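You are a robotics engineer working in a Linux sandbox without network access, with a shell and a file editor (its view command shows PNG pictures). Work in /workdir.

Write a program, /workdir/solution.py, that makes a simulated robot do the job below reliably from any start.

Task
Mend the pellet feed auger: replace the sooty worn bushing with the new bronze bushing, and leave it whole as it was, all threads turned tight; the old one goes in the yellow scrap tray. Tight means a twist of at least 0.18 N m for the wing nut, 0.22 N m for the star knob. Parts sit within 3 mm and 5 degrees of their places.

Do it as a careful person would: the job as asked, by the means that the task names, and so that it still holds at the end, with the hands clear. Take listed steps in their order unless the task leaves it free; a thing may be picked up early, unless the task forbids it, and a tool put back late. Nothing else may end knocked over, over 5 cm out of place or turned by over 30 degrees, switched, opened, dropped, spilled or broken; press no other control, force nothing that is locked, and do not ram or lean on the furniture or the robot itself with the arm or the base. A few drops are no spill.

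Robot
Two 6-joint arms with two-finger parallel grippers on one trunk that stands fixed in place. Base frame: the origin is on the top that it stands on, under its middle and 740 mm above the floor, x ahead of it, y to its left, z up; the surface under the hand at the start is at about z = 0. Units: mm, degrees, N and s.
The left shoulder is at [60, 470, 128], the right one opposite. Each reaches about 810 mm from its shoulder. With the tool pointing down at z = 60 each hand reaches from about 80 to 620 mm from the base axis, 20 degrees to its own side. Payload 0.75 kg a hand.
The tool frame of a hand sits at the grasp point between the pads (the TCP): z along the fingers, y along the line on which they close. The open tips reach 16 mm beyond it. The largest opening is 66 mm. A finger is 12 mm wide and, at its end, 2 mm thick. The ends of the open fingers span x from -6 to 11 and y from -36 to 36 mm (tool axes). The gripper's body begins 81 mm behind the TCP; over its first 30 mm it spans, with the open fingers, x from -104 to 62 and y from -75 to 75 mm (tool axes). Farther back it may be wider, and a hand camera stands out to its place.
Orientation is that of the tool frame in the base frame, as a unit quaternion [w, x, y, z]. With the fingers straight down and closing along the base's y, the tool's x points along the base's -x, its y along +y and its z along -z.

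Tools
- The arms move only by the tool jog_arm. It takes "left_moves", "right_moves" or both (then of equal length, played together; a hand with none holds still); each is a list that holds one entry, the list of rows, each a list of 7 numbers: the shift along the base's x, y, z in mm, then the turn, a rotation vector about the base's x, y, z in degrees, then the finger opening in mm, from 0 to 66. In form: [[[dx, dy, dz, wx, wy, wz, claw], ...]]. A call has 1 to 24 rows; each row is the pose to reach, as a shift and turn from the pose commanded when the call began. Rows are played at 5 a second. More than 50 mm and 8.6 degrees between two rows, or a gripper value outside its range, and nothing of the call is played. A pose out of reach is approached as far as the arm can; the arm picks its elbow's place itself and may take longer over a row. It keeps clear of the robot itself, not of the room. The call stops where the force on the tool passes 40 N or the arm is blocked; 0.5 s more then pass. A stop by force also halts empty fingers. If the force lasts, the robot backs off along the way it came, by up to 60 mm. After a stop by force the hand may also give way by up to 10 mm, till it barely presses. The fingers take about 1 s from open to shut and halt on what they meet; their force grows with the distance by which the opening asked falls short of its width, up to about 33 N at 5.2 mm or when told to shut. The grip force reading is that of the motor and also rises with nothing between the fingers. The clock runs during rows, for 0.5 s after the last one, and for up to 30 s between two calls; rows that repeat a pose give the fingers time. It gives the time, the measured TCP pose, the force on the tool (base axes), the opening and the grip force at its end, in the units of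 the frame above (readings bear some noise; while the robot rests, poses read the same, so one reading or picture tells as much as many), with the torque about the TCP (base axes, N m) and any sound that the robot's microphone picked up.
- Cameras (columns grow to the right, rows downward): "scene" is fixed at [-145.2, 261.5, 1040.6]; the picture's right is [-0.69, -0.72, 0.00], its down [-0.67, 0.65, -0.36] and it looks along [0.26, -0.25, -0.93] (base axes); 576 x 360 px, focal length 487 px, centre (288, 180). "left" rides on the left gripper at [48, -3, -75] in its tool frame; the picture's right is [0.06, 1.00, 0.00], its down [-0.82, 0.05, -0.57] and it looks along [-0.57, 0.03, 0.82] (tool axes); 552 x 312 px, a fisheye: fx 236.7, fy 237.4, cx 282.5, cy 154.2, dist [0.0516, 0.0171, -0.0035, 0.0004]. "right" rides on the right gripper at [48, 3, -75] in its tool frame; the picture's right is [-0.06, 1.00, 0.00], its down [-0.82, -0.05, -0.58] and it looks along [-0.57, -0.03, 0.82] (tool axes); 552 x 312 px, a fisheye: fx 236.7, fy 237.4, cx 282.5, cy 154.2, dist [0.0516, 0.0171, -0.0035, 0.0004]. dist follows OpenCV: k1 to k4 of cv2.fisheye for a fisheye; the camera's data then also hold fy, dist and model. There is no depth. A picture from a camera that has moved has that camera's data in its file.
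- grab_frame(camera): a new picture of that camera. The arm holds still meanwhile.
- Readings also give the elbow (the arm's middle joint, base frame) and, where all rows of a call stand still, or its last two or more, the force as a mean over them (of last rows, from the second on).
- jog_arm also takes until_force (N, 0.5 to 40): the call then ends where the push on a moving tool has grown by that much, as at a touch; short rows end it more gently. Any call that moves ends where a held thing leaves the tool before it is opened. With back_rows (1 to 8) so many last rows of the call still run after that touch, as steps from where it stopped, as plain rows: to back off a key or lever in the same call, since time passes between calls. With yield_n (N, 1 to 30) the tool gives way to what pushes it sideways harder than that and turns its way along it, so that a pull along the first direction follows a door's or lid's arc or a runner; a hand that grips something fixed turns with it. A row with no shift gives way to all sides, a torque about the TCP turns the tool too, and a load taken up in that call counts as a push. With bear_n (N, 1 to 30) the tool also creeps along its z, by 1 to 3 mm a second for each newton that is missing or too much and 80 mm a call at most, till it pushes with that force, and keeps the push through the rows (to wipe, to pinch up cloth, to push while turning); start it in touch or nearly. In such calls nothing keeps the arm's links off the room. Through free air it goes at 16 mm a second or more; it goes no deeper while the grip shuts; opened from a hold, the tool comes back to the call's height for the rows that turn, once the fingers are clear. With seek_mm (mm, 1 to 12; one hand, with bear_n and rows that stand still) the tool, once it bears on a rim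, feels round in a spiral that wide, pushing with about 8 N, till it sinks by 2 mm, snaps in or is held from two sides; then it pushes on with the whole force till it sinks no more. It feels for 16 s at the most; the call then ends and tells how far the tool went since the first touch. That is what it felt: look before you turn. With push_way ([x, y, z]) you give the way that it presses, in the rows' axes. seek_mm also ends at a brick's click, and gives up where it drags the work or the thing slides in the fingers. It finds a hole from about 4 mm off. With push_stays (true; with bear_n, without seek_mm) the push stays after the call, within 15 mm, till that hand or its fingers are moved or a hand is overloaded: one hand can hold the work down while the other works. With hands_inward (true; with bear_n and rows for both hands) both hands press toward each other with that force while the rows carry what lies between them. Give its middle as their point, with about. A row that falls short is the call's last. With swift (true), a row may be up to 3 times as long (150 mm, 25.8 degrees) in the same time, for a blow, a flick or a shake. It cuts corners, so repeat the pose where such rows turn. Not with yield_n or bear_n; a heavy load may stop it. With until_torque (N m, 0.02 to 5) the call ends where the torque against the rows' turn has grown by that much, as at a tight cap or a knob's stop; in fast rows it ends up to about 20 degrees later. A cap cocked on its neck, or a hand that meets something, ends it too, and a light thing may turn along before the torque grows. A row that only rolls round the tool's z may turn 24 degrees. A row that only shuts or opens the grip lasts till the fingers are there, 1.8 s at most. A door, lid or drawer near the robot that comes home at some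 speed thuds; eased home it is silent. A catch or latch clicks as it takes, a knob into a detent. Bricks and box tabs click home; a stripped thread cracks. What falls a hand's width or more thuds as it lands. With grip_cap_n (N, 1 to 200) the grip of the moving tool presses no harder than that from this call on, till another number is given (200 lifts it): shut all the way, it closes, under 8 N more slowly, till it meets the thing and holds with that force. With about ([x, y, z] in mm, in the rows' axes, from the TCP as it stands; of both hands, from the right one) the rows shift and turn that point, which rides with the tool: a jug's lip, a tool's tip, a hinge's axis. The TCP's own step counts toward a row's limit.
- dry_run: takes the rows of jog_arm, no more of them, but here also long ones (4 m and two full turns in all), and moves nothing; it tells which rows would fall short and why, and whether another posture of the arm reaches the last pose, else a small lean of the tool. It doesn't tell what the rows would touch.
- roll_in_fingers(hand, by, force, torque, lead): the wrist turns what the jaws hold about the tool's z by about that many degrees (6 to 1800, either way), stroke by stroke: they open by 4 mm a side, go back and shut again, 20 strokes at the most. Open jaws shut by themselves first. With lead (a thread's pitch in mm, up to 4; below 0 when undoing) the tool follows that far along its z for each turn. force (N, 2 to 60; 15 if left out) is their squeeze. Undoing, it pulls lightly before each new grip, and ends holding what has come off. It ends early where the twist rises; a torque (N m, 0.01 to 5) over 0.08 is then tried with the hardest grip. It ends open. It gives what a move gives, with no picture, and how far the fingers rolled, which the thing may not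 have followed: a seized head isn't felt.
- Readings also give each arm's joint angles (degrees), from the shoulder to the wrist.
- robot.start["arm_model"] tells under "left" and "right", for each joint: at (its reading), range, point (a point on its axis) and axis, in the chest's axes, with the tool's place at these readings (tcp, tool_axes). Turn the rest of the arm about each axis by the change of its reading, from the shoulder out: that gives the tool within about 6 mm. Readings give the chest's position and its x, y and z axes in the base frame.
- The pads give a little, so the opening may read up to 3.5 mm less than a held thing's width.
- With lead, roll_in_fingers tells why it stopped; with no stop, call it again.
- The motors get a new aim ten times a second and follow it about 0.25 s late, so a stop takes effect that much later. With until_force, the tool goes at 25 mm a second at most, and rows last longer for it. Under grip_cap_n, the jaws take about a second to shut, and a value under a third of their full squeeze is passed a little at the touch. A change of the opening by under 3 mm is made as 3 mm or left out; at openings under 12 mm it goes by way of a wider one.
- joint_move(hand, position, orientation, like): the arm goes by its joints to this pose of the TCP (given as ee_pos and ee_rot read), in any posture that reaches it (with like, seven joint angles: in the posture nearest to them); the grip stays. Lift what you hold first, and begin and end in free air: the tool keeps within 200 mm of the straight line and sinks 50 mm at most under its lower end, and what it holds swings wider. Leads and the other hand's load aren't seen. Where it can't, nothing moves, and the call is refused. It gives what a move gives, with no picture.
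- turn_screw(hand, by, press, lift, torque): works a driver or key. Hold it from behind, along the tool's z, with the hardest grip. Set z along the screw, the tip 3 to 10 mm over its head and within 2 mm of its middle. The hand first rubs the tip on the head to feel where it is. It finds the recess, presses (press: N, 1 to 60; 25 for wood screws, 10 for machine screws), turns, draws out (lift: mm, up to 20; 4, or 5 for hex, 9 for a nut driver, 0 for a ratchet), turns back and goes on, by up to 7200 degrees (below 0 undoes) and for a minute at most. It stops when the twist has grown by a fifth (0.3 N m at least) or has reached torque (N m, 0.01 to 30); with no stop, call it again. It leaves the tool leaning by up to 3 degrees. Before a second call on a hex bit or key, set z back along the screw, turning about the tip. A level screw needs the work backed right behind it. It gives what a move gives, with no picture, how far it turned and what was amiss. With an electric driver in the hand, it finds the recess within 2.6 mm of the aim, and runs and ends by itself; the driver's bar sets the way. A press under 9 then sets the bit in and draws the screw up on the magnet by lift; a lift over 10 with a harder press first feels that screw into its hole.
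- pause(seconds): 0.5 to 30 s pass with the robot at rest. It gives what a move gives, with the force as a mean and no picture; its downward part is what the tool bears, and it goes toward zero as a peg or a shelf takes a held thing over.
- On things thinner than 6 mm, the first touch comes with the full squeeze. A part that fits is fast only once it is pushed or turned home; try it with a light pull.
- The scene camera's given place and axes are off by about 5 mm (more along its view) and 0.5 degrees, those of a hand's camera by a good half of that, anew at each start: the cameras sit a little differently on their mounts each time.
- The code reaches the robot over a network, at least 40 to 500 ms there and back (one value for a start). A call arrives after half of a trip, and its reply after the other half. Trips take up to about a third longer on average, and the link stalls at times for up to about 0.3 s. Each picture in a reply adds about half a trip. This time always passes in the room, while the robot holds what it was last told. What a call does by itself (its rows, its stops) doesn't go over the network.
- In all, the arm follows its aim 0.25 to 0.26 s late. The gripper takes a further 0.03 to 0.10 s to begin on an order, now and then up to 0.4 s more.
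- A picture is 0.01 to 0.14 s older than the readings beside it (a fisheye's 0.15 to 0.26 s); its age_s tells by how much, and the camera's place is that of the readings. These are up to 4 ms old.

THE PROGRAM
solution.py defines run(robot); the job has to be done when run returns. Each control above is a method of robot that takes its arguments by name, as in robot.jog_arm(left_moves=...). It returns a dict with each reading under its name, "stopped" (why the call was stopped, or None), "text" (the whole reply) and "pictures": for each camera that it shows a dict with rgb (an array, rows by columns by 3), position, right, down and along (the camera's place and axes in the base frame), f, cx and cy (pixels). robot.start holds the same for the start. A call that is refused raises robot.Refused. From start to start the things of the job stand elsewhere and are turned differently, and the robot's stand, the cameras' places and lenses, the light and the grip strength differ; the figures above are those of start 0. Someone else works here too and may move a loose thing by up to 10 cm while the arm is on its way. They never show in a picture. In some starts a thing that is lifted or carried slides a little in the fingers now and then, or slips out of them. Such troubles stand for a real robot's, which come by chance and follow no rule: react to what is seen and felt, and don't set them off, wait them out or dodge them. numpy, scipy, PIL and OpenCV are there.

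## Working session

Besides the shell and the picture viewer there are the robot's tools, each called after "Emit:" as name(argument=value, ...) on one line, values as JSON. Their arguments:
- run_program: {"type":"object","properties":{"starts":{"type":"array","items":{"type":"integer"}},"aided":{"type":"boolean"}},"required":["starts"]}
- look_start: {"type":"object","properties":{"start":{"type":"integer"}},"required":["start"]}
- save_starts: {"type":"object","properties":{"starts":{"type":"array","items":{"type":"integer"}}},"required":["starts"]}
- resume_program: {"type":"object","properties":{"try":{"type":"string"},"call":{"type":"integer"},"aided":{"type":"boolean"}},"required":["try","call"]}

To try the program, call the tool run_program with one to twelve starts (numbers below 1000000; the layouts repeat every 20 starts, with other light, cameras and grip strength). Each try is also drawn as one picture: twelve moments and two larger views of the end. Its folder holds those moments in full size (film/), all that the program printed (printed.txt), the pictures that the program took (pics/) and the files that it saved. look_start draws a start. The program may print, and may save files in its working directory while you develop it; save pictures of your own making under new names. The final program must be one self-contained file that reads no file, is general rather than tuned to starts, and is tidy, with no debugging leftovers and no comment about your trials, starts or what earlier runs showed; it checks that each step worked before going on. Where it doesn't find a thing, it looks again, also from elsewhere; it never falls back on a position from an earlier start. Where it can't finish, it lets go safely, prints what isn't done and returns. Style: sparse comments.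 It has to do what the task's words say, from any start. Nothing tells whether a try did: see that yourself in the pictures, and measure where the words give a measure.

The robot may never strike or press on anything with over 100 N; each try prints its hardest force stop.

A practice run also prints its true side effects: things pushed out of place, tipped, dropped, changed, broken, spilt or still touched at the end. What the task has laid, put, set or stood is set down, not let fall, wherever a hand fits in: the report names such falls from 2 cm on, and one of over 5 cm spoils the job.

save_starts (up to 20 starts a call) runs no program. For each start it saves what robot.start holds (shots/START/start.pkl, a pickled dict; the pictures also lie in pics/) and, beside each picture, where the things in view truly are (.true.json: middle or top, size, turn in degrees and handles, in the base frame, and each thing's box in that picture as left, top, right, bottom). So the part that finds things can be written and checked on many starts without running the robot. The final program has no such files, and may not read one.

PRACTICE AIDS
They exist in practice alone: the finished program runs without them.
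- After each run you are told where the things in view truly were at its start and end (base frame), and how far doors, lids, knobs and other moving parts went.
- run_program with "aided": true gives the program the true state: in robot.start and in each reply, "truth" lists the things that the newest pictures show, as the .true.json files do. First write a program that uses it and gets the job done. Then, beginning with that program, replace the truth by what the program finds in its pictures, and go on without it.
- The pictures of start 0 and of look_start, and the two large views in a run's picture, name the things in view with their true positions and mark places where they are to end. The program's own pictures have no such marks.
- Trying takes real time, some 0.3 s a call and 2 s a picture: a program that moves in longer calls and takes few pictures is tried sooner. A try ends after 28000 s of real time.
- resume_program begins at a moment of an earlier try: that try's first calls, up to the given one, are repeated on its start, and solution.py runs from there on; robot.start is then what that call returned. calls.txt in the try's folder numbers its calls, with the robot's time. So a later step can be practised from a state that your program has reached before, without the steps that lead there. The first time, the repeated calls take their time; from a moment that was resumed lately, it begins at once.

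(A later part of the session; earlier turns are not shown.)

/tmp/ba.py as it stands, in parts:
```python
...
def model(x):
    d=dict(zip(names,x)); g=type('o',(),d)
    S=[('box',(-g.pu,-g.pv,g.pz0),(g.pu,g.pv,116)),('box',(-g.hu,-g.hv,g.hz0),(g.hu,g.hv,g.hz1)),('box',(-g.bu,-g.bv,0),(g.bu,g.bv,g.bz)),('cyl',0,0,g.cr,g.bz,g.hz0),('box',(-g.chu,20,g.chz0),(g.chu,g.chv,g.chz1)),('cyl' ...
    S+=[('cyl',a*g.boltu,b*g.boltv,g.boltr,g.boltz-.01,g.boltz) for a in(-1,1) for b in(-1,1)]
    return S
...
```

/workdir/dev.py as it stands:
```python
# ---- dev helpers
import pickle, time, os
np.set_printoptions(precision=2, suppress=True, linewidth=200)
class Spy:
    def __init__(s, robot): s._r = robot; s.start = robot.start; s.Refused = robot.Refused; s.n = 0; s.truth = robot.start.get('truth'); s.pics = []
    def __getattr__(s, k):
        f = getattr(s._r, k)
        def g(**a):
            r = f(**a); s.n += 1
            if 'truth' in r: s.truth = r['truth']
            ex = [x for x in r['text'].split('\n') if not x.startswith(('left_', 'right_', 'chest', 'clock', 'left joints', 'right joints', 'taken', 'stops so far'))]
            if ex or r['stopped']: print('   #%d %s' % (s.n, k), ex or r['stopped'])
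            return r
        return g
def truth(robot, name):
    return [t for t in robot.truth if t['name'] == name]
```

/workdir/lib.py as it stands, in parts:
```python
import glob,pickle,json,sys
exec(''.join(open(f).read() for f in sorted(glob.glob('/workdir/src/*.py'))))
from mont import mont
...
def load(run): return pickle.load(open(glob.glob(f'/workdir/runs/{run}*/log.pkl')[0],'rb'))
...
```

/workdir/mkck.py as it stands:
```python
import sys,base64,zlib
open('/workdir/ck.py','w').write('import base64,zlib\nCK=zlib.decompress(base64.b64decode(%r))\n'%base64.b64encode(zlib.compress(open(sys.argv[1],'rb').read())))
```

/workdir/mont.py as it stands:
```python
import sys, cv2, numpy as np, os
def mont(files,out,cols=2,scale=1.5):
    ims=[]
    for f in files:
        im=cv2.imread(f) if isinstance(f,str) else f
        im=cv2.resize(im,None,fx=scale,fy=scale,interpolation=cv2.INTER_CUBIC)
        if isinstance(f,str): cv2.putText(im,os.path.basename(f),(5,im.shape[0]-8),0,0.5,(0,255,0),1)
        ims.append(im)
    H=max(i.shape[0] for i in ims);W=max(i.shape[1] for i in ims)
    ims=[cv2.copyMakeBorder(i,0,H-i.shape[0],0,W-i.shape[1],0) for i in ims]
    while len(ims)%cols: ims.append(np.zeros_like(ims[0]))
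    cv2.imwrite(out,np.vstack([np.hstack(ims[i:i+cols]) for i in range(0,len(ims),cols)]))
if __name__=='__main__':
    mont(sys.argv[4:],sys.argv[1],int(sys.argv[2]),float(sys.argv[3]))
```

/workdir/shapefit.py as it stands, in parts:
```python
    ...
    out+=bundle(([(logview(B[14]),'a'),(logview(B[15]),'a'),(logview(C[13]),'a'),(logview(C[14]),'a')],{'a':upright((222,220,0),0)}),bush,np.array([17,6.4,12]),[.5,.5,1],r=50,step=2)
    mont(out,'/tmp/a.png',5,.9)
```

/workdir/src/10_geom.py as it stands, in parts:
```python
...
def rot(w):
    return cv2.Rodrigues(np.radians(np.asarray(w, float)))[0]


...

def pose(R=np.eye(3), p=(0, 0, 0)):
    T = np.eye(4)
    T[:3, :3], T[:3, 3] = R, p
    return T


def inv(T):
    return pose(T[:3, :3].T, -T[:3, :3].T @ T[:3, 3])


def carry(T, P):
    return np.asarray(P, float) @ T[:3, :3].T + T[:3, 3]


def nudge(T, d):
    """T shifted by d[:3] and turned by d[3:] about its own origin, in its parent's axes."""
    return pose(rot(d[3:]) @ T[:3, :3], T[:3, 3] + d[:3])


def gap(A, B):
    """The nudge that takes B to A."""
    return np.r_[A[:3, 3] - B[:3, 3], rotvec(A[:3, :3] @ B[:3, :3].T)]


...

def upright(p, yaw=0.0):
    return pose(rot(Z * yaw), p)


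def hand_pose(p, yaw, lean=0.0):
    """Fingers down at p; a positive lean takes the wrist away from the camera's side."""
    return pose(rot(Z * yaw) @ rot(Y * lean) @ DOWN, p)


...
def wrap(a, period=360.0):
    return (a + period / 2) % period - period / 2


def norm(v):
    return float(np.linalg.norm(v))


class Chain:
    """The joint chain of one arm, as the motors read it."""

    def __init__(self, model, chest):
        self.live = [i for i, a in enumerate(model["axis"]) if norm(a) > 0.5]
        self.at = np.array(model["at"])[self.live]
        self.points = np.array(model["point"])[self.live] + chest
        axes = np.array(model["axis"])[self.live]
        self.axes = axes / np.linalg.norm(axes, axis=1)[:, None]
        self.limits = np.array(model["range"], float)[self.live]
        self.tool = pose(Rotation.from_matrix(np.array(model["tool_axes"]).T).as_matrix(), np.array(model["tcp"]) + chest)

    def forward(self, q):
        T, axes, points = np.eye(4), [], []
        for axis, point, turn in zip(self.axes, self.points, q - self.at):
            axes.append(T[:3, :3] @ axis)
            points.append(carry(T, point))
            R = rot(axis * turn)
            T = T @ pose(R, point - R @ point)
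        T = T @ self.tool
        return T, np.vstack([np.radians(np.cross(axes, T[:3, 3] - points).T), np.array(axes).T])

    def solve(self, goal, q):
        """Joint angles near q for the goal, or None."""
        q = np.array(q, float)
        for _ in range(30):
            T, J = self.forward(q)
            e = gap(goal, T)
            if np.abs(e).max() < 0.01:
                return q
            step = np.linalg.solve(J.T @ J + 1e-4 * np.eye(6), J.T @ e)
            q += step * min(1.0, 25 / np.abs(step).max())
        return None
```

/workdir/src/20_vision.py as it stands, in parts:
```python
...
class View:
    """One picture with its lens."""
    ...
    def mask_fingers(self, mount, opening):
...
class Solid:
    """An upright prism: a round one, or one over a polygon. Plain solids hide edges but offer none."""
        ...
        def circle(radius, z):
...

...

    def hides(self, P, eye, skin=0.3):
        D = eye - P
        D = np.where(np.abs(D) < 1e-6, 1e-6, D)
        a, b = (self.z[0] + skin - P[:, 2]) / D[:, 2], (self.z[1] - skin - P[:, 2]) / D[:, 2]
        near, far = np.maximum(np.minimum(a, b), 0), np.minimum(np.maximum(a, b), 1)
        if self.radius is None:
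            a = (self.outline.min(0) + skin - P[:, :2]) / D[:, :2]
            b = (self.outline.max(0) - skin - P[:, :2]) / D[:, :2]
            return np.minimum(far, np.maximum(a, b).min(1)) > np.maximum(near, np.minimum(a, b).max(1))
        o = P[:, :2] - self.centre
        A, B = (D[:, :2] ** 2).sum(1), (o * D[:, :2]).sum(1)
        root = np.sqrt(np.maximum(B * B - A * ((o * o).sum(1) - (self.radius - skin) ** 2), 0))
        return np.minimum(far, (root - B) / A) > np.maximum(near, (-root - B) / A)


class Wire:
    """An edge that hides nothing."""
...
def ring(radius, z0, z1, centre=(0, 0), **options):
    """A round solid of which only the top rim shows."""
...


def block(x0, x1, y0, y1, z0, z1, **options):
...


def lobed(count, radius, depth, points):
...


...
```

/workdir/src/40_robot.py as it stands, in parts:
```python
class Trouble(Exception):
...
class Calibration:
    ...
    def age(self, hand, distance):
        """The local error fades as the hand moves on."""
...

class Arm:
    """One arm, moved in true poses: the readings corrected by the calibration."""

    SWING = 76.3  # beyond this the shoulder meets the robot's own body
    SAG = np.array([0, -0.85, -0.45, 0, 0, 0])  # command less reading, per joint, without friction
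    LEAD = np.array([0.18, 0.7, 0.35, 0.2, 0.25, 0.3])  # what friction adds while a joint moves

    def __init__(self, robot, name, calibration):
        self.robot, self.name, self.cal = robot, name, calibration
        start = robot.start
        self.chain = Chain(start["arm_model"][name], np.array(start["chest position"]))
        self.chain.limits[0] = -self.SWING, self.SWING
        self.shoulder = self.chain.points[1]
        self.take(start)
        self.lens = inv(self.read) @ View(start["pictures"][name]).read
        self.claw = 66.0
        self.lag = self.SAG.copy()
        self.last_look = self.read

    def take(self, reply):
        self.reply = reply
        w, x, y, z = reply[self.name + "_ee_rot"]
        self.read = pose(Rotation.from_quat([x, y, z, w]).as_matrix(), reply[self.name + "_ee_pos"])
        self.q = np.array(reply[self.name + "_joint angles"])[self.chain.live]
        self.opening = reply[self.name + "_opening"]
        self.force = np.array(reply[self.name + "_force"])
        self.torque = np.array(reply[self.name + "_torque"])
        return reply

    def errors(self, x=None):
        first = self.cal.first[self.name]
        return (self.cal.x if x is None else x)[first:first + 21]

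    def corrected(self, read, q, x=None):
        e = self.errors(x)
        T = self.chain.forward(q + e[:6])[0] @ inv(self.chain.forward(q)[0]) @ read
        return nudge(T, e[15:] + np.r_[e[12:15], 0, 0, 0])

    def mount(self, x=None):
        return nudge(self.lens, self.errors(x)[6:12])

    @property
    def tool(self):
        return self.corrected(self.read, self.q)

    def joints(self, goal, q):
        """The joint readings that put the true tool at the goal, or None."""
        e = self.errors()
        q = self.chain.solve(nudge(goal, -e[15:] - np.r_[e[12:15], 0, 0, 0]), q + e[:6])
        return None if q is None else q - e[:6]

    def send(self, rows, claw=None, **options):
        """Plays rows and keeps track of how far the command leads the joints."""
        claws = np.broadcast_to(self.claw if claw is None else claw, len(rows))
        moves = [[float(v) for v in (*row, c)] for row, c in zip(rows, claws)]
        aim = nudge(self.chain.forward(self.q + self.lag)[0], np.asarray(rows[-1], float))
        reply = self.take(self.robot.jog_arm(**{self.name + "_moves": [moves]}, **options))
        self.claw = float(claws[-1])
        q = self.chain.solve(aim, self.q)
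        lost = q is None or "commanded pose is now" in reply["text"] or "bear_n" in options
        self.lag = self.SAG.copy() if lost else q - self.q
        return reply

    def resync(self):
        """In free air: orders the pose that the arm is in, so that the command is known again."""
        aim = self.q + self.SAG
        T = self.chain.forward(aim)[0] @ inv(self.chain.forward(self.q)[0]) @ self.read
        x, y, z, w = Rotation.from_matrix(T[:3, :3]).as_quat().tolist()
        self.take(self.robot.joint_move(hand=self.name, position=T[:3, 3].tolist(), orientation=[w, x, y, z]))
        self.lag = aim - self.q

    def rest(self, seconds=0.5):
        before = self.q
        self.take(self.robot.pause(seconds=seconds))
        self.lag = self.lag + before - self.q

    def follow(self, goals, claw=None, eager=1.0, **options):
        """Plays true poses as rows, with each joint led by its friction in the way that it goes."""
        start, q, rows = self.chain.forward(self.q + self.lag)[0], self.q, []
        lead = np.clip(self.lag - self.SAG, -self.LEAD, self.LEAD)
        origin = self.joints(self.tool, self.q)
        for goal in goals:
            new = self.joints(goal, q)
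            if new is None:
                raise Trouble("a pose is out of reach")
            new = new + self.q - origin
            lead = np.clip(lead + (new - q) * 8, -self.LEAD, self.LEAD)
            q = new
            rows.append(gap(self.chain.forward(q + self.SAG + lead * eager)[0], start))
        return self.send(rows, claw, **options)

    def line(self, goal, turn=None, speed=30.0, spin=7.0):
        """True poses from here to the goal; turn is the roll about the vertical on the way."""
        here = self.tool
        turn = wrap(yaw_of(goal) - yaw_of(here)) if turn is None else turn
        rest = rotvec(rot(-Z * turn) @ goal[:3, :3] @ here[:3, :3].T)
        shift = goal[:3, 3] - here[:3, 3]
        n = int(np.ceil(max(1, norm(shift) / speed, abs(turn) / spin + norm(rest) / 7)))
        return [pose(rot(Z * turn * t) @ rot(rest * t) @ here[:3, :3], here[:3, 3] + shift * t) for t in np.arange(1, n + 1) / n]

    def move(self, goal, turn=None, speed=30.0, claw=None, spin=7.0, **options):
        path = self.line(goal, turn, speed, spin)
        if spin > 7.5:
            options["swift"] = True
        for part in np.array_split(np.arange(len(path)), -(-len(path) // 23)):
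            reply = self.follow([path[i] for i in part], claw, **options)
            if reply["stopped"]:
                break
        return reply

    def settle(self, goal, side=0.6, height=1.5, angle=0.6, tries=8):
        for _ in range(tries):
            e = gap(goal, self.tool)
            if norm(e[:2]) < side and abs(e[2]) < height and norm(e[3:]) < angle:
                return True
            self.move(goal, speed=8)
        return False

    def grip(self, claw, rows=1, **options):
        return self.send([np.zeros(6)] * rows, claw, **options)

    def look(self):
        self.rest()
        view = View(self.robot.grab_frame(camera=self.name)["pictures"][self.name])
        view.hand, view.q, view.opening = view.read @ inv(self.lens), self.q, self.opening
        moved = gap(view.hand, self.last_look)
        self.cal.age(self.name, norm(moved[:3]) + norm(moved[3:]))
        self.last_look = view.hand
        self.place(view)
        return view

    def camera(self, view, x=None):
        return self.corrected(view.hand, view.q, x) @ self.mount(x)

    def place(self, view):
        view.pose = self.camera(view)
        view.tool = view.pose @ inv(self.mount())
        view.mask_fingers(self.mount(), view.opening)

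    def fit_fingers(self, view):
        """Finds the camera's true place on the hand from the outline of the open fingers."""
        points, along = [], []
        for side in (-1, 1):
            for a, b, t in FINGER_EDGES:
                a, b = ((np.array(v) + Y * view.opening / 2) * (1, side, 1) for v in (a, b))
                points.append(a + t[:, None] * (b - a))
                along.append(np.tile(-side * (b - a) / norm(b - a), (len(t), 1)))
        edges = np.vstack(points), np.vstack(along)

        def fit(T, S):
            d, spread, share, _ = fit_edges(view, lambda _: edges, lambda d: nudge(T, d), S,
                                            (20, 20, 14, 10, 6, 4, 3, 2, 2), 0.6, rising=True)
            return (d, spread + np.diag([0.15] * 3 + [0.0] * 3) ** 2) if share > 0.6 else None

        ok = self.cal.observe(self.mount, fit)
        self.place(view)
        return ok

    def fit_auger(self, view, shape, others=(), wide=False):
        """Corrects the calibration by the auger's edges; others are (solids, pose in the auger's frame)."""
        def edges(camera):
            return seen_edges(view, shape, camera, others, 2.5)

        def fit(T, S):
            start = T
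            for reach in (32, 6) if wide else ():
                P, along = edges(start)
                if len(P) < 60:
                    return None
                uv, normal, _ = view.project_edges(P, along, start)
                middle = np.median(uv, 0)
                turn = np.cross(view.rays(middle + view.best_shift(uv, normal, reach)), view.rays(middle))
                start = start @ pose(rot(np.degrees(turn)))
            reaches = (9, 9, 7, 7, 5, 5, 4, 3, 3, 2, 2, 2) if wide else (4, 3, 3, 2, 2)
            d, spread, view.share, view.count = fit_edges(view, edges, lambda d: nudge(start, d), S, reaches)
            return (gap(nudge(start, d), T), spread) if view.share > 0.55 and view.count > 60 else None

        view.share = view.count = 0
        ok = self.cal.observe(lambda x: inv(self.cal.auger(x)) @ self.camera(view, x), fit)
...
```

```bash
cd /workdir && cat > /tmp/lay.py <<'E'
import sys; sys.path.insert(0,'/workdir')
from lib import *
ims=[]
for n in range(20):
    th=json.load(open(f'shots/{n}/pics/000_scene.true.json'))['things']
    for c in ('left','right'):
        for t in json.load(open(f'shots/{n}/pics/000_{c}.true.json'))['things']:
            if t['name'] not in [u['name'] for u in th]: th.append(t)
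    im=np.full((300,400,3),255,np.uint8);f=lambda p:(int(200-p[1]/3),int(230-p[0]/3))
    for s in (1,-1):
        cv2.circle(im,f((60,470*s)),33,(0,0,0));cv2.line(im,f((60,470*s)),f((60+.25*600,s*(470-600))),(200,200,200));cv2.circle(im,f((60,470*s)),196,(200,200,200))
    cv2.circle(im,f((0,0)),15,(0,0,0))
    for t in th:
        if 'centre' not in t: continue
        T=upright(t['centre'],t['yaw']);a,b=t['size'][0]/2,t['size'][1]/2
        if 'plate' in t['name']: a,b=85,60
        cv2.polylines(im,[np.array([f(p) for p in carry(T,[(a,b,0),(-a,b,0),(-a,-b,0),(a,-b,0)])])],True,(0,0,200) if 'new' in t['name'] else (150,0,0))
    cv2.putText(im,str(n),(5,20),0,.6,(0,0,0));ims.append(im)
    print(n,[(t['name'],t['centre'][:2],t['yaw'],t['size']) for t in th if 'centre' in t and not any(k in t['name'] for k in ('bush','plate','gear','nut','knob','tray'))])
mont(ims,'/tmp/a.png',5,1)
E
python3 /tmp/lay.py
```

```text
0 [('leaflet', [380.0, 165.0], -102.0, [420.0, 193.0, 265.0])]
1 []
2 [('leaflet', [576.0, 183.0], -91.0, [420.0, 193.0, 265.0])]
3 [('leaflet', [567.0, 61.0], -80.0, [420.0, 193.0, 265.0])]
4 [('leaflet', [468.0, 236.0], -83.0, [420.0, 193.0, 265.0])]
5 [('leaflet', [549.0, 212.0], -79.0, [420.0, 193.0, 265.0])]
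6 [('leaflet', [483.0, 138.0], -81.0, [420.0, 193.0, 265.0])]
7 [('leaflet', [500.0, 131.0], -94.0, [420.0, 193.0, 265.0])]
8 [('leaflet', [490.0, 181.0], -92.0, [420.0, 193.0, 265.0])]
9 [('leaflet', [483.0, 54.0], -104.0, [420.0, 193.0, 265.0])]
10 [('leaflet', [570.0, -118.0], -71.0, [420.0, 193.0, 265.0])]
11 [('leaflet', [448.0, 233.0], -106.0, [420.0, 193.0, 265.0])]
12 [('leaflet', [361.0, 177.0], -96.0, [420.0, 193.0, 265.0])]
13 [('leaflet', [562.0, 78.0], -96.0, [420.0, 193.0, 265.0])]
14 [('leaflet', [434.0, 33.0], -106.0, [420.0, 193.0, 265.0])]
15 [('leaflet', [471.0, -8.0], -101.0, [420.0, 193.0, 265.0])]
16 [('leaflet', [474.0, 128.0], -82.0, [420.0, 193.0, 265.0])]
17 [('leaflet', [429.0, 119.0], -90.0, [420.0, 193.0, 265.0])]
18 [('leaflet', [510.0, 47.0], -106.0, [420.0, 193.0, 265.0])]
19 [('leaflet', [469.0, 21.0], -101.0, [420.0, 193.0, 265.0])]
```

View /tmp/a.png

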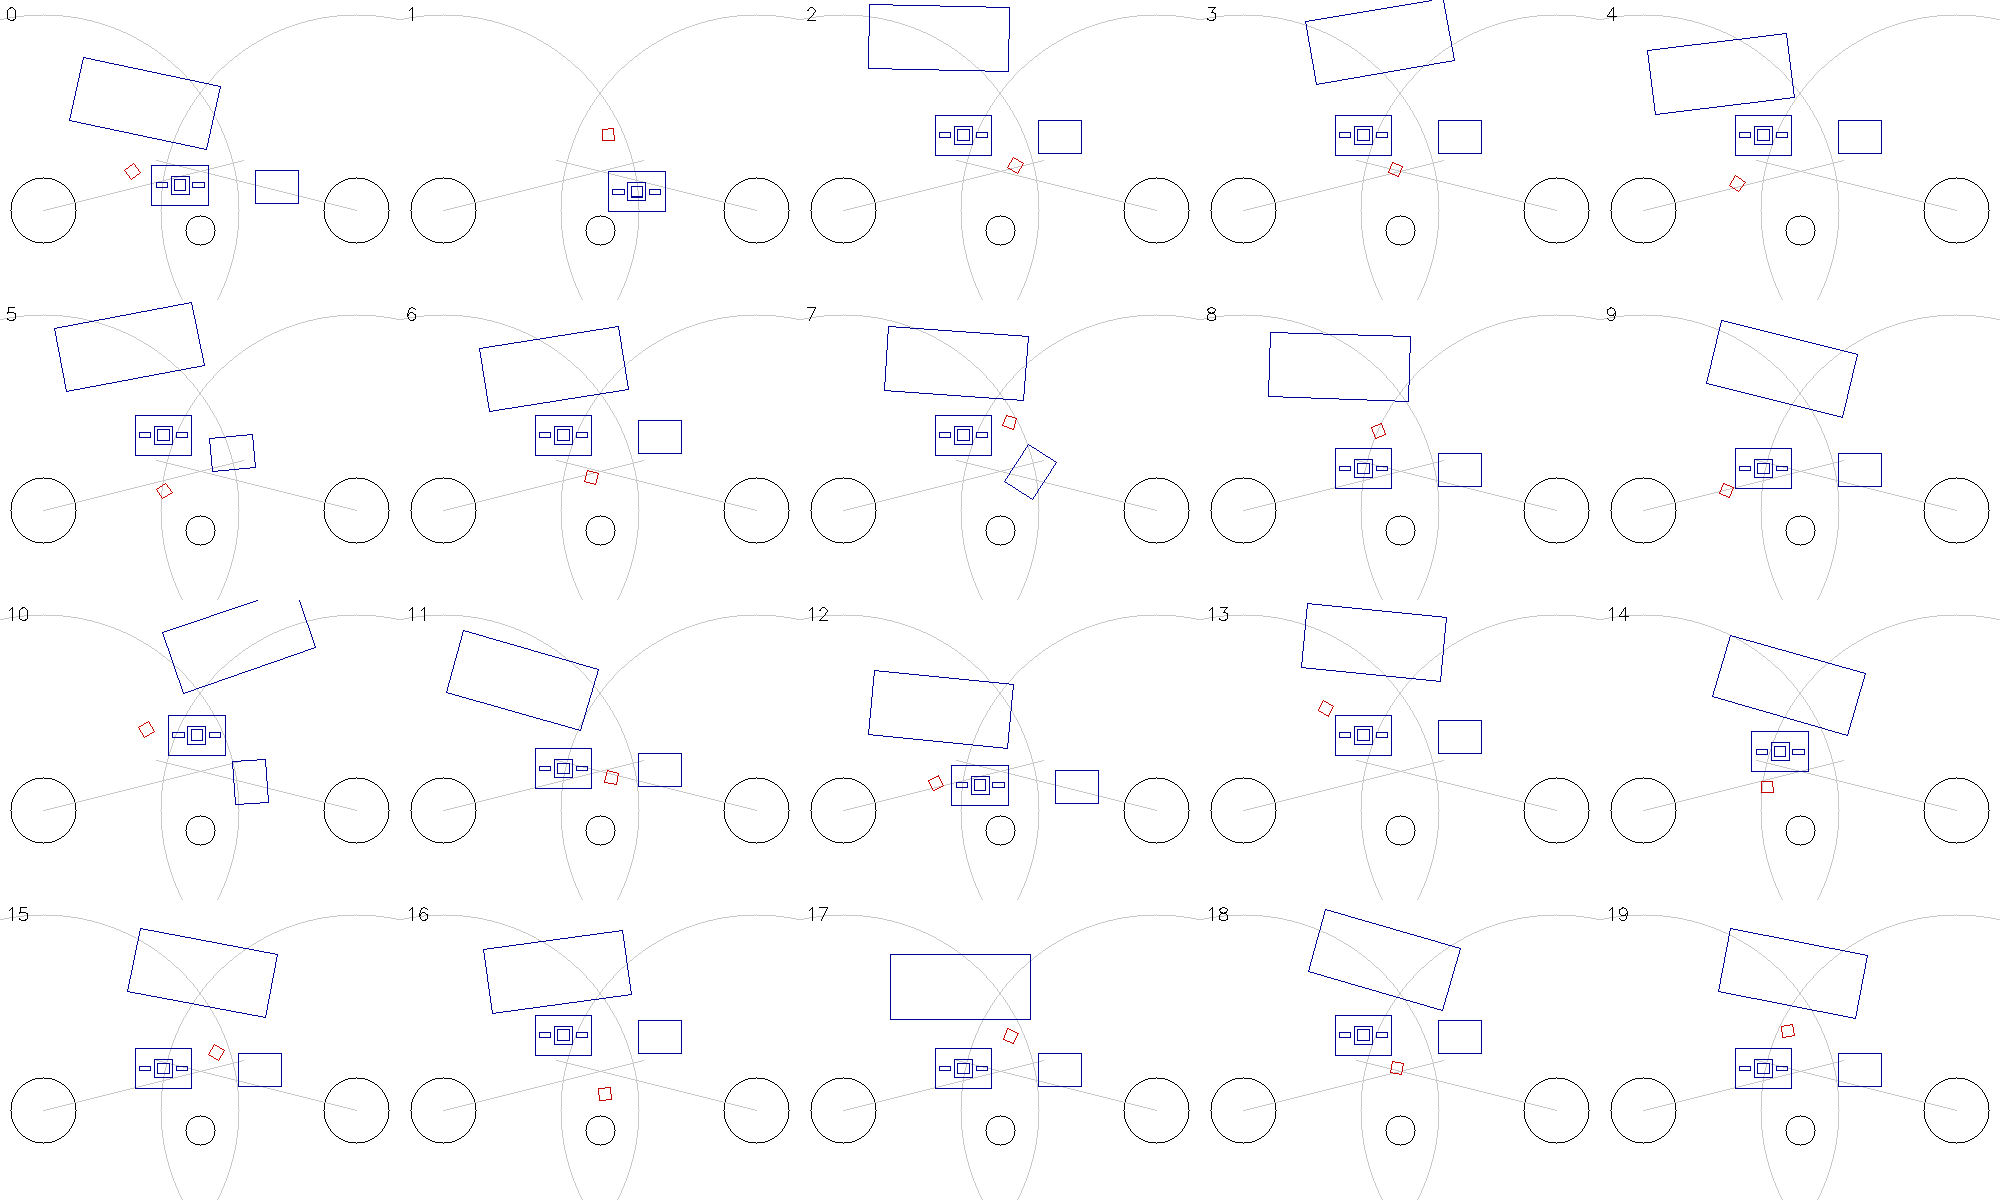

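```bash
cd /workdir && grep -h "#" runs/01*/printed.txt | sed 's/#[0-9]* //; s/[-0-9.]\+/N/g' | sort | uniq -c | sort -rn | cut -c1-420 | head -20; grep -h "commanded pose" runs/01*/printed.txt | head -4 | cut -c1-500; cat runs/017_start3/printed.txt | cut -c1-210 | tail -42
```

```text
     17    jog_arm stopped in row N (left hand): the force on the tool passed its limit at N N (the readings are from after the stop); the commanded pose is now the measured one ['stopped in row N (left hand): the force on the tool passed its limit at N N (the readings are from after the stop); the commanded pose is now the measured one']
      5    jog_arm ['the left tool went since the first touch: [N, N, N]', 'stopped in row N (left hand): it sank and bears again, or is held from two sides; the commanded pose is now the measured one']
      3    jog_arm ['the left tool went since the first touch: [N, N, N]']
      2    jog_arm ['stopped in row N (left hand): the torque grew by the amount asked; the commanded pose is now the measured one']
   #14 jog_arm stopped in row 5 (left hand): the force on the tool passed its limit at 40 N (the readings are from after the stop); the commanded pose is now the measured one ['stopped in row 5 (left hand): the force on the tool passed its limit at 40 N (the readings are from after the stop); the commanded pose is now the measured one']
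   #16 jog_arm stopped in row 7 (left hand): the force on the tool passed its limit at 45 N (the readings are from after the stop); the commanded pose is now the measured one ['stopped in row 7 (left hand): the force on the tool passed its limit at 45 N (the readings are from after the stop); the commanded pose is now the measured one']
   #17 jog_arm stopped in row 8 (left hand): the force on the tool passed its limit at 47 N (the readings are from after the stop); the commanded pose is now the measured one ['stopped in row 8 (left hand): the force on the tool passed its limit at 47 N (the readings are from after the stop); the commanded pose is now the measured one']
   #18 jog_arm stopped in row 8 (left hand): the force on the tool passed its limit at 44 N (the readings are from after the stop); the commanded pose is now the measured one ['stopped in row 8 (left hand): the force on the tool passed its limit at 44 N (the readings are from after the stop); the commanded pose is now the measured one']
41 pic 6 over None True (0.78, 401) corr [ 0.04 -0.13 -0.18  0.01 -0.01 -0.09]
41 over t 719.2 at [284.14  55.6  132.57] 90.4 tilt [ 0.13 -0.02] op 12.9 F [ 3.7 -7.8  2.1] [0.19 0.02 0.  ] lag [ 0.1  -0.23  0.2   0.14 -0.25 -0.22]
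CHECKPOINT overnut 41
42 down t 720.9 at [285.18  55.19 121.03] 91.0 tilt [-0.04 -0.01] op 12.9 F [ 1.7 -2.1  7.7] [ 0.27  0.24 -0.01] lag [-0.1   0.69  0.72 -0.11 -0.38  0.16]
43 turned 0 t 723.5 at [285.38  54.42 120.77] -89.4 tilt [-0.22  0.39] op 12.9 F [ 3.7 -6.9  0. ] [0.21 0.33 0.04] lag [ 0.07 -0.08  0.14 -0.16  0.03 -0.5 ]
     TRUTH [([155.0, 340.0, 10.0], -53.0, 0), ([285.0, 55.0, 131.0], -89.0, 0)]
49 turned 1 t 732.1 at [285.31  52.35 120.15] -89.6 tilt [-0.62  0.96] op 12.6 F [ 0.2  0.3 -1.6] [-0.48 -0.01  0.02] lag [-0.07 -0.09 -0.3  -0.16  1.02 -0.41]
     TRUTH [([155.0, 340.0, 10.0], -53.0, 0), ([285.0, 55.0, 131.0], 98.0, 0)]
55 turned 2 t 740.7 at [285.32  50.81 119.8 ] -89.8 tilt [-0.61  1.13] op 12.0 F [ 2.  -3.9 -3.7] [-0.47 -0.11  0.03] lag [-0.08 -0.08 -0.23 -0.26  1.14 -0.42]
     TRUTH [([155.0, 340.0, 10.0], -53.0, 0), ([285.0, 55.0, 130.0], -68.0, 0)]
61 turned 3 t 749.3 at [285.25  51.57 119.04] -89.6 tilt [-0.45  0.96] op 12.0 F [-0.1  0.2 -4.6] [-0.45 -0.19  0.02] lag [-0.16 -0.05 -0.19 -0.11  1.14 -0.5 ]
     TRUTH [([155.0, 340.0, 10.0], -53.0, 0), ([285.0, 55.0, 130.0], 112.0, 0)]
67 turned 4 t 757.8 at [285.23  52.42 119.99] -89.5 tilt [-0.38  0.55] op 12.0 F [ 2.1 -5.1 -0.8] [-0.38 -0.17  0.03] lag [-0.11 -0.09 -0.01 -0.18  0.52 -0.51]
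     TRUTH [([155.0, 340.0, 10.0], -53.0, 0), ([285.0, 55.0, 129.0], -67.0, 0)]
73 turned 5 t 766.5 at [285.22  51.56 117.87] -89.8 tilt [-0.37  0.72] op 12.0 F [-0.6 -0.1 -6.4] [-0.53 -0.11  0.06] lag [-0.04 -0.25  0.04 -0.14  0.81 -0.38]
     TRUTH [([155.0, 340.0, 10.0], -53.0, 0), ([285.0, 55.0, 129.0], 113.0, 0)]
79 turned 6 t 775.2 at [285.26  51.25 115.87] -89.7 tilt [-0.46  0.8 ] op 12.0 F [-0.8  0.  -8.7] [-0.53 -0.17  0.04] lag [-0.21 -0.35 -0.22 -0.1   1.15 -0.56]
     TRUTH [([155.0, 340.0, 10.0], -53.0, 0), ([285.0, 55.0, 128.0], -67.0, 0)]
85 turned 7 t 783.8 at [285.38  51.74 114.9 ] -89.8 tilt [-0.29  0.63] op 12.0 F [-0.5 -0.2 -7.2] [-0.52 -0.18  0.  ] lag [-0.07 -0.4  -0.19 -0.16  0.95 -0.39]
     TRUTH [([155.0, 340.0, 10.0], -53.0, 0), ([285.0, 55.0, 128.0], 113.0, 0)]
91 turned 8 t 792.5 at [285.14  52.35 115.01] -89.4 tilt [-0.14  0.47] op 12.0 F [-0.4 -0.3 -4.2] [-0.42 -0.18 -0.03] lag [-0.06 -0.4  -0.15 -0.08  0.73 -0.57]
     TRUTH [([155.0, 340.0, 10.0], -53.0, 0), ([285.0, 55.0, 127.0], -66.0, 0)]
97 turned 9 t 801.0 at [285.31  51.64 114.19] -89.4 tilt [-0.38  0.88] op 12.0 F [ 3.8 -7.6 -2.4] [-0.43 -0.09  0.05] lag [-0.09 -0.37 -0.24 -0.21  1.08 -0.49]
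     TRUTH [([155.0, 340.0, 10.0], -53.0, 0), ([285.0, 55.0, 127.0], 114.0, 0)]
103 turned 10 t 809.6 at [285.35  51.79 114.89] -89.4 tilt [-0.46  0.96] op 12.0 F [ 1.9 -3.4 -2.9] [-0.54  0.    0.06] lag [-0.14 -0.21 -0.26 -0.15  1.16 -0.71]
     TRUTH [([155.0, 340.0, 10.0], -53.0, 0), ([285.0, 55.0, 126.0], -67.0, 0)]
110 turned 11 t 823.2 at [285.15  51.86 114.09] -89.4 tilt [-0.46  0.8 ] op 12.0 F [ 0.7  0.  -8.9] [-0.46 -0.26  0.03] lag [-0.04 -0.1  -0.34 -0.04  1.15 -0.68]
     TRUTH [([155.0, 340.0, 10.0], -53.0, 0), ([285.0, 55.0, 126.0], 113.0, 0)]
   #116 jog_arm ['stopped in row 7 (left hand): the torque grew by the amount asked; the commanded pose is now the measured one']
116 turned 12 t 832.9 at [287.16  57.13 114.55] 49.6 tilt [ 0.07 -0.2 ] op 12.0 F [-2.7  4.3 -0.8] [-0.26 -0.04 -0.07] lag [0. 0. 0. 0. 0. 0.]
CHECKPOINT snug 116
117 more t 834.3 at [287.28  57.15 114.53] 47.9 tilt [0.28 0.  ] op 12.0 F [ 0.6 -1.7 -0.3] [-0.02 -0.02  0.17] lag [-0.01  0.04 -0.06 -0.03  0.18 -2.06]
118 more t 835.6 at [287.53  57.11 114.52] 44.0 tilt [ 0.25 -0.03] op 12.3 F [ 1.  -1.6  0.8] [0.26 0.08 0.24] lag [-0.02  0.09 -0.14  0.13  0.29 -2.41]
119 more t 837.0 at [287.54  57.36 114.43] 40.5 tilt [ 0.31 -0.02] op 12.3 F [ 0.1 -1.3  0.5] [0.2  0.01 0.27] lag [-0.13  0.15 -0.24  0.39  0.42 -2.86]
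120 more t 838.4 at [287.66  57.22 114.4 ] 36.7 tilt [0.77 0.34] op 12.3 F [-2.4  2.5  0.5] [ 0.   -0.16  0.33] lag [ 0.07  0.23 -0.26 -0.06  0.58 -3.  ]
121 more t 839.7 at [287.8   56.98 114.38] 32.8 tilt [1.05 0.5 ] op 12.6 F [-4.5  6.1  0.9] [-0.24 -0.34  0.39] lag [ 0.17  0.22 -0.3  -0.12  0.66 -2.94]
122 more t 841.1 at [287.7   56.71 114.71] 29.2 tilt [1.44 0.21] op 12.6 F [-3.1  4.5  0.4] [-0.38 -0.27  0.39] lag [ 0.18  0.02 -0.06 -0.2   0.37 -3.37]
123 more t 842.5 at [287.8   56.55 114.7 ] 25.6 tilt [1.49 0.3 ] op 12.6 F [-1.7  0.9 -0.6] [-0.06 -0.27  0.5 ] lag [ 0.08  0.13 -0.13  0.02  0.59 -3.79]
124 more t 843.8 at [287.88  56.28 114.71] 21.9 tilt [1.68 0.29] op 12.6 F [-4.8  6.7 -1.1] [-0.31 -0.49  0.57] lag [ 0.1   0.06 -0.13  0.02  0.54 -4.  ]
125 more t 845.2 at [287.77  56.23 114.72] 18.2 tilt [2.02 0.06] op 12.6 F [-5.5  6.6  0.3] [-0.33 -0.5   0.65] lag [ 0.12  0.09 -0.03  0.01  0.41 -4.4 ]
126 more t 846.5 at [287.91  55.92 114.52] 14.6 tilt [1.95 0.23] op 12.9 F [-4.   4.3  0. ] [-0.42 -0.47  0.67] lag [ 0.05  0.13 -0.16  0.09  0.69 -4.79]
     TRUTH [([155.0, 340.0, 10.0], -53.0, 0), ([285.0, 55.0, 126.0], 46.0, 0)]
```

```bash
cd /workdir && mkdir -p old && cp -r src old/src_v0 && cp dev.py common.py exp*.py old/ && rm -f exp*.py common.py ck.py mkck.py && python3 - <<'E'
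import re
p='src/10_geom.py'; s=open(p).read()
s=s.replace('''def upright(p, yaw=0.0):''','''def rolled(T, angle):
    return T @ pose(rot(Z * angle))


def upright(p, yaw=0.0):''')
a=s.index('class Chain:')
s=s[:a]+'''class Chain:
    """The joint chain of one arm, as the motors read it."""

    def __init__(self, model, chest):
        self.live = [i for i, a in enumerate(model["axis"]) if norm(a) > 0.5]
        self.at = np.array(model["at"])[self.live]
        self.points = np.array(model["point"])[self.live] + chest
        axes = np.array(model["axis"])[self.live]
        self.axes = axes / np.linalg.norm(axes, axis=1)[:, None]
        self.limits = np.array(model["range"], float)[self.live]
        self.tool = pose(Rotation.from_matrix(np.array(model["tool_axes"]).T).as_matrix(), np.array(model["tcp"]) + chest)

    def links(self, q):
        """The tool's pose, and each joint's axis and a point on it."""
        R, p, axes, points = np.eye(3), np.zeros(3), np.zeros((6, 3)), np.zeros((6, 3))
        for i, turn in enumerate(q - self.at):
            axes[i], points[i] = R @ self.axes[i], R @ self.points[i] + p
            R = R @ rot(self.axes[i] * turn)
            p = points[i] - R @ self.points[i]
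        return pose(R, p) @ self.tool, axes, points

    def forward(self, q):
        return self.links(q)[0]

    def solve(self, goal, q):
        """Joint angles near q for the goal, or None."""
        q = np.array(q, float)
        for _ in range(25):
            T, axes, points = self.links(q)
            e = gap(goal, T)
            if np.abs(e).max() < 0.01:
                return q
            J = np.vstack([np.radians(np.cross(axes, T[:3, 3] - points).T), axes.T])
            step = np.linalg.solve(J.T @ J + 1e-4 * np.eye(6), J.T @ e)
            q += step * min(1.0, 25 / np.abs(step[:5]).max())
        return None


'''
s=s.replace('''def pose(R=np.eye(3), p=(0, 0, 0)):
    T = np.eye(4)''','''def pose(R=np.eye(3), p=(0, 0, 0)):
    T = np.eye(4)''')
open(p,'w').write(s)

p='src/20_vision.py'; s=open(p).read()
s=s.replace('''    def hides(self, P, eye, skin=0.3):
        D = eye - P''','''    def points(self, step=6.0):
        """Points all over its walls and its top."""
        rim = self.edges(np.array([1e4, 0, 1e4]), step)[0] if self.outline is None else None
        if self.outline is None:
            a = np.linspace(0, 2 * np.pi, max(8, int(2 * np.pi * self.radius / step)), endpoint=False)
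            rim = self.centre + self.radius * np.c_[np.cos(a), np.sin(a)]
        else:
            rim = np.vstack([np.linspace(a, b, 1 + int(norm(b - a) / step), endpoint=False)
                             for a, b in zip(self.outline, np.roll(self.outline, -1, 0))])
        top = np.mgrid[rim[:, 0].min():rim[:, 0].max():step * 1.5, rim[:, 1].min():rim[:, 1].max():step * 1.5].reshape(2, -1).T
        if self.outline is None:
            top = top[np.linalg.norm(top - self.centre, axis=1) < self.radius]
        levels = np.linspace(*self.z, 2 + int((self.z[1] - self.z[0]) / step / 2))
        return np.vstack([np.c_[xy, np.full(len(xy), z)] for xy, z in [(top, self.z[1]), *((rim, z) for z in levels)]])

    def hides(self, P, eye, skin=0.3):
        D = eye - P''').replace('''        rim = self.edges(np.array([1e4, 0, 1e4]), step)[0] if self.outline is None else None
''','')
open(p,'w').write(s)
E
cat > src/30_model.py <<'E'
def cloud(solids):
    return np.vstack([s.points() for s in solids])


class Kind:
    """How a part looks and is held: pinch is the pads' height over its foot, period the turn between like grips."""

    def __init__(self, edges, bulk, pinch, width, period, pitch=0.0, travel=0.0):
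        self.edges, self.bulk, self.points = edges, bulk, cloud(bulk)
        self.low, self.high = self.points.min(0), self.points.max(0)
        self.pinch, self.width, self.period, self.pitch, self.travel = pinch, width, period, pitch, travel
        self.open = min(66.0, width + 20)


# The auger's frame: origin on the table under the shaft, x along the plate. Its chute may be on either side.
STUD = 55.0
STUD_TOP, SHOULDER, SHAFT_TOP = 128.0, 136.0, 164.0
HOUSING = [block(-85.4, 85.4, -60.3, 60.3, 0, 4), Solid(4, 80, radius=30.5, rims=()), block(-70, 70, -36, 36, 80, 94),
           block(-23.1, 23.1, -74.5, 74.5, 20, 61.3, plain=True), ring(10.4, 93, 94),
           *(ring(4.7, 4, 9.5, (70.2 * i, 45.2 * j)) for i in (-1, 1) for j in (-1, 1)),
           *(ring(6.85, 94, 106, (STUD * i, 0)) for i in (-1, 1)),
           *(Solid(106, STUD_TOP, (STUD * i, 0), 3, plain=True) for i in (-1, 1)),
           Solid(94, SHOULDER, radius=6, plain=True), Solid(SHOULDER, SHAFT_TOP, radius=4, plain=True)]
HOUSING_POINTS = cloud(HOUSING)
SEATED_PLATE = block(-70, 70, -20, 20, 106, 116)
TRAY = [block(-65, 65, -50, -45, 0, 25), block(-65, 65, 45, 50, 0, 25), block(-65, -60, -50, 50, 0, 25), block(60, 65, -50, 50, 0, 25)]
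TRAY_POINTS = cloud(TRAY)
TRAY_FLOOR = 4.0

ARC = np.radians(np.linspace(20, 170, 12))
BUSHING = Kind([Solid(12, 24, radius=17, bore=6.4), Solid(0, 12, radius=10, rims=(0,))],
               [Solid(12, 24, radius=17), Solid(0, 12, radius=10)], 19, 32, 15)
PLATE = Kind([block(-70, 70, -20, 20, 0, 10), ring(6.8, 0, 10), *(ring(3.45, 0, 10, (STUD * i, 0)) for i in (-1, 1))],
             [block(-70, 70, -20, 20, 0, 10)], 5.5, 39.5, 180)
NUT = Kind([ring(7.04, 0, 11, bore=3.1),
            *(Wire(np.c_[i * (12 + 5.1 * np.cos(ARC)), 0 * ARC + 1.76 * j, 13.6 + 6.2 * np.sin(ARC)]) for i in (-1, 1) for j in (-1, 1))],
           [Solid(0, 11, radius=7), block(-17, 17, -2, 2, 4, 20)], 7.5, 12.5, 180, pitch=1.0, travel=6.3)
GEAR = Kind([ring(24, 0, 14, outline=lobed(24, 28, 3.6, 2), bore=4.3)], [Solid(0, 14, radius=28)], 6, 53.2, 15)
KNOB = Kind([ring(14, 15, 28.5, outline=lobed(6, 16.85, 3.05, 10)), Solid(0, 15, radius=8, plain=True)],
            [Solid(15, 28.5, radius=17), Solid(0, 15, radius=8)], 20.5, 30, 60, pitch=1.25, travel=8.0)


class Part:
    """One part. Its pose is in the auger's frame while it is on its pin, else in the base frame."""

    def __init__(self, name, kind, seat, gates, pinned=True):
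        self.name, self.kind, self.seat, self.gates = name, kind, upright(seat), gates
        self.pinned = pinned
        self.pose = self.seat if pinned else None


def hold_on(kind, turn, lean, along=0.0):
    """A hand's pose in the part's frame."""
    return hand_pose((along, 0, kind.pinch + abs(lean) / 15), turn, lean) @ pose(p=(0, 0, -12))


E
python3 - <<'E'
p='/workdir/src/40_robot.py'; s=open(p).read()
a=s.index('class Arm:'); b=s.index('    def fit_fingers')
s=s[:a]+'''class Arm:
    """One arm, moved in true poses: the readings corrected by the calibration."""

    # Short of the robot's own body, of the stretched elbow and of the wrist's flip.
    LIMITS = np.array([(-75.3, 75.3), (-100, 68), (27, 170), (-120, 120), (15, 123.5), (-171, 171)])
    EASE = np.array([2.0, 5, 15, 10, 5, 10])
    SAG = np.array([0, -0.85, -0.45, 0, 0, 0])  # command less reading, per joint, without friction
    LEAD = np.array([0.18, 0.7, 0.35, 0.2, 0.25, 0.3])  # what friction adds while a joint moves

    def __init__(self, robot, name, calibration):
        self.robot, self.name, self.cal = robot, name, calibration
        start = robot.start
        self.chain = Chain(start["arm_model"][name], np.array(start["chest position"]))
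        self.shoulder = self.chain.points[1]
        self.side = np.sign(self.shoulder[1])
        self.take(start)
        self.lens = inv(self.chain.forward(self.q)) @ View(start["pictures"][name]).read
        self.claw = 66.0
        self.sag, self.lag = self.SAG.copy(), self.SAG.copy()
        self.adrift = True
        self.load, self.grasp = None, None
        self.last_look = self.tool

    def take(self, reply):
        w, x, y, z = reply[self.name + "_ee_rot"]
        read = pose(Rotation.from_quat([x, y, z, w]).as_matrix(), reply[self.name + "_ee_pos"])
        coarse = np.array(reply[self.name + "_joint angles"])[self.chain.live]
        fine = self.chain.solve(read, coarse)
        self.q = coarse if fine is None else fine
        self.opening = reply[self.name + "_opening"]
        self.twist = -np.dot(reply[self.name + "_torque"], read[:3, 2])
        return reply

    def errors(self, x=None):
        first = self.cal.first[self.name]
        return (self.cal.x if x is None else x)[first:first + 21]

    def tool_at(self, q, x=None):
        e = self.errors(x)
        return nudge(self.chain.forward(q + e[:6]), e[15:] + np.r_[e[12:15], 0, 0, 0])

    def mount(self, x=None):
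        return nudge(self.lens, self.errors(x)[6:12])

    @property
    def tool(self):
        return self.tool_at(self.q)

    def joints(self, goal, q):
        """The joint readings near q that put the true tool at the goal, or None."""
        e = self.errors()
        q = self.chain.solve(nudge(goal, -e[15:] - np.r_[e[12:15], 0, 0, 0]), q + e[:6])
        return None if q is None else q - e[:6]

    def reach(self, goal, spare=0.0):
        """As joints, but from anywhere and only within the limits."""
        out = goal[:3, 3] - 200 * goal[:3, 2] - self.shoulder
        swing = np.degrees(np.arctan2(-self.side * out[1], out[0]))
        if norm(out) > 620 or abs(swing) > 80:
            return None
        q = self.joints(goal, np.array([swing, 10, 70, 0, 90, 0]))
        if q is None:
            return None
        q[5] = wrap(q[5])
        return q if self.strain(q) <= 1 + spare else None

    def strain(self, q):
        """0 well within the joints' limits, 1 at the nearest one."""
        return max(0.0, (1 - np.minimum(q - self.LIMITS[:, 0], self.LIMITS[:, 1] - q) / self.EASE).max())

    def holding(self):
        return self.load is not None and self.opening > self.load.kind.width - 6

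    def send(self, rows, claw=None, **options):
        """Plays rows and keeps track of how far the command leads the joints."""
        claws = np.broadcast_to(self.claw if claw is None else claw, len(rows))
        poses = [np.eye(4), *(nudge(np.eye(4), row) for row in rows)]
        if any(norm(d[:3]) > 49 or norm(d[3:]) > 8.4 for d in map(gap, poses[1:], poses)):
            options["swift"] = True
        moves = [[float(v) for v in (*row, c)] for row, c in zip(rows, claws)]
        aim = nudge(self.chain.forward(self.q + self.lag), rows[-1])
        reply = self.take(self.robot.jog_arm(**{self.name + "_moves": [moves]}, **options))
        self.claw = float(claws[-1])
        q = self.chain.solve(aim, self.q)
        if q is None or reply["stopped"]:
            self.lag, self.adrift = self.sag.copy(), True
        else:
            self.lag = q - self.q
        return reply

    def resync(self):
        """In free air: orders the pose that the arm is in, so that the command is known again."""
        aim = self.q + self.sag
        T = self.chain.forward(aim)
        x, y, z, w = Rotation.from_matrix(T[:3, :3]).as_quat().tolist()
        try:
            self.take(self.robot.joint_move(hand=self.name, position=T[:3, 3].tolist(), orientation=[w, x, y, z]))
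        except self.robot.Refused:
            return
        self.lag, self.adrift = aim - self.q, False

    def rest(self, seconds=0.5):
        before = self.q
        self.take(self.robot.pause(seconds=seconds))
        self.lag = self.lag + before - self.q

    def play(self, targets, claw=None, eager=1.0, free=False, **options):
        """Plays joint targets, each joint led by its friction in the way that it goes. In free air it learns the sag."""
        start, q, rows, before = self.chain.forward(self.q + self.lag), self.q, [], self.q
        lead = np.clip(self.lag - self.sag, -self.LEAD, self.LEAD)
        for new in targets:
            lead = np.clip(lead + (new - q) * 8, -self.LEAD, self.LEAD)
            q = new
            rows.append(gap(self.chain.forward(q + self.sag + lead * eager), start))
        reply = self.send(rows, claw, **options)
        if free and not reply["stopped"]:
            self.sag = self.sag + 0.3 * np.clip(q - self.q, -0.5, 0.5) * (np.abs(q - before) > 2 * self.LEAD)
        return reply

    def follow(self, goals, claw=None, **options):
        targets = [self.q]
        for goal in goals:
            targets.append(self.joints(goal, targets[-1]))
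            if targets[-1] is None:
                raise Trouble("a pose is out of reach")
        return self.play(targets[1:], claw, **options)

    def move(self, goal, speed=15.0, claw=None, **options):
        """Goes straight to the goal, by so many mm a row."""
        here = self.tool
        d = gap(goal, here)
        n = int(np.clip(np.ceil(max(norm(d[:3]) / speed, norm(d[3:]) / 7)), 1, 24))
        return self.follow([nudge(here, d * (i + 1) / n) for i in range(n)], claw, **options)

    def travel(self, goal, claw=None):
        """Goes straight in joint space, with a soft start and end."""
        shift = norm(self.tool_at(goal)[:3, 3] - self.tool[:3, 3])
        n = int(np.clip(np.ceil(max(shift / 30, np.abs(goal - self.q)[:5].max() / 6, abs(goal - self.q)[5] / 13)), 1, 24))
        t = np.arange(1, n + 1) / n
        return self.play(self.q + (t - 0.4 * np.sin(2 * np.pi * t) / (2 * np.pi))[:, None] * (goal - self.q), claw, free=True)

    def settle(self, goal, side=0.7, height=1.5, tries=3):
        for _ in range(tries):
            e = gap(goal, self.tool)
            if norm(e[:2]) < side and abs(e[2]) < height and norm(e[3:]) < 1:
                return
            self.move(goal, 8)

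    def grip(self, claw):
        return self.send([np.zeros(6)], claw)

    def look(self):
        self.rest()
        view = View(self.robot.grab_frame(camera=self.name)["pictures"][self.name])
        q = self.chain.solve(view.read @ inv(self.lens), self.q)
        view.q, view.opening = self.q if q is None else q, self.opening
        moved = gap(self.tool, self.last_look)
        self.cal.age(self.name, norm(moved[:3]) + norm(moved[3:]))
        self.last_look = self.tool
        self.place(view)
        return view

    def camera(self, view, x=None):
        return self.tool_at(view.q, x) @ self.mount(x)

    def place(self, view):
        view.pose = self.camera(view)
        view.tool = self.tool_at(view.q)
        view.mask_fingers(self.mount(), view.opening)

'''+s[b:]
open(p,'w').write(s)
E
python3 - <<'E'
import pickle,numpy as np
for n in (0,1,5):
    s=pickle.load(open(f'/workdir/shots/{n}/start.pkl','rb'))
    print(s['chest position'],s['arm_model']['right']['point'][:2],s['arm_model']['right']['axis'],s['arm_model']['right']['at'],s['arm_model']['right']['range'])
    print({k:v for k,v in s['pictures']['left'].items() if k!='rgb'})
E
```

```text
[0.1, 0.3, 127.9] [[60.0, -470.0, -48.0], [60.0, -470.0, 0.0]] [[0.0, 0.0, 1.0], [-0.8723, 0.4889, 0.0], [0.0, 0.0, 0.0], [-0.8723, 0.4889, 0.0], [0.4104, 0.7322, 0.5436], [-0.8726, 0.4885, 0.0008], [-0.0088, -0.0141, -0.9999]] [60.73, 28.16, 0.0, 28.91, 0.06, 123.88, 60.5] [[-175.0, 175.0], [-104.0, 70.0], [0.0, 0.0], [2.0, 178.0], [-175.0, 175.0], [-105.0, 126.0], [-175.0, 175.0]]
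{'position': array([251.3, 185.4, 427.2]), 'right': array([-0.0573,  0.9983,  0.011 ]), 'down': array([0.8215, 0.0409, 0.5686]), 'along': array([ 0.5673,  0.0416, -0.8224]), 'f': 236.7, 'cx': 282.5, 'cy': 154.2, 'fy': 237.4, 'dist': array([ 0.0516,  0.0171, -0.0035,  0.0004]), 'model': 'fisheye', 'age_s': 0.204}
[0.0, 0.1, 127.9] [[60.0, -470.0, -48.0], [60.0, -470.0, 0.0]] [[0.0, 0.0, 1.0], [-0.6065, 0.7951, 0.0], [0.0, 0.0, 0.0], [-0.6065, 0.7951, 0.0], [0.7521, 0.5737, 0.3244], [-0.6063, 0.7953, -0.001], [-0.0111, -0.0097, -0.9999]] [37.34, -4.08, 0.0, 75.15, -0.06, 109.77, 37.12] [[-175.0, 175.0], [-104.0, 70.0], [0.0, 0.0], [2.0, 178.0], [-175.0, 175.0], [-105.0, 126.0], [-175.0, 175.0]]
{'position': array([254.1, 467.1, 401.1]), 'right': array([-0.0597,  0.9982,  0.003 ]), 'down': array([0.8231, 0.0475, 0.5659]), 'along': array([ 0.5648,  0.0362, -0.8244]), 'f': 236.7, 'cx': 282.5, 'cy': 154.2, 'fy': 237.4, 'dist': array([ 0.0516,  0.0171, -0.0035,  0.0004]), 'model': 'fisheye', 'age_s': 0.249}
[0.1, -0.0, 128.0] [[60.0, -470.0, -48.0], [60.0, -470.0, 0.0]] [[0.0, 0.0, 1.0], [-0.0021, 1.0, 0.0], [0.0, 0.0, 0.0], [-0.0021, 1.0, 0.0], [0.9497, 0.002, 0.313], [-0.0014, 1.0, -0.0024], [-0.0128, -0.0024, -0.9999]] [0.12, -19.11, 0.0, 90.87, -0.14, 108.98, -0.16] [[-175.0, 175.0], [-104.0, 70.0], [0.0, 0.0], [2.0, 178.0], [-175.0, 175.0], [-105.0, 126.0], [-175.0, 175.0]]
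{'position': array([236.4, 209.3, 404.9]), 'right': array([-0.0576,  0.9983,  0.0105]), 'down': array([0.8221, 0.0414, 0.5679]), 'along': array([ 0.5665,  0.0414, -0.823 ]), 'f': 236.7, 'cx': 282.5, 'cy': 154.2, 'fy': 237.4, 'dist': array([ 0.0516,  0.0171, -0.0035,  0.0004]), 'model': 'fisheye', 'age_s': 0.23}
```

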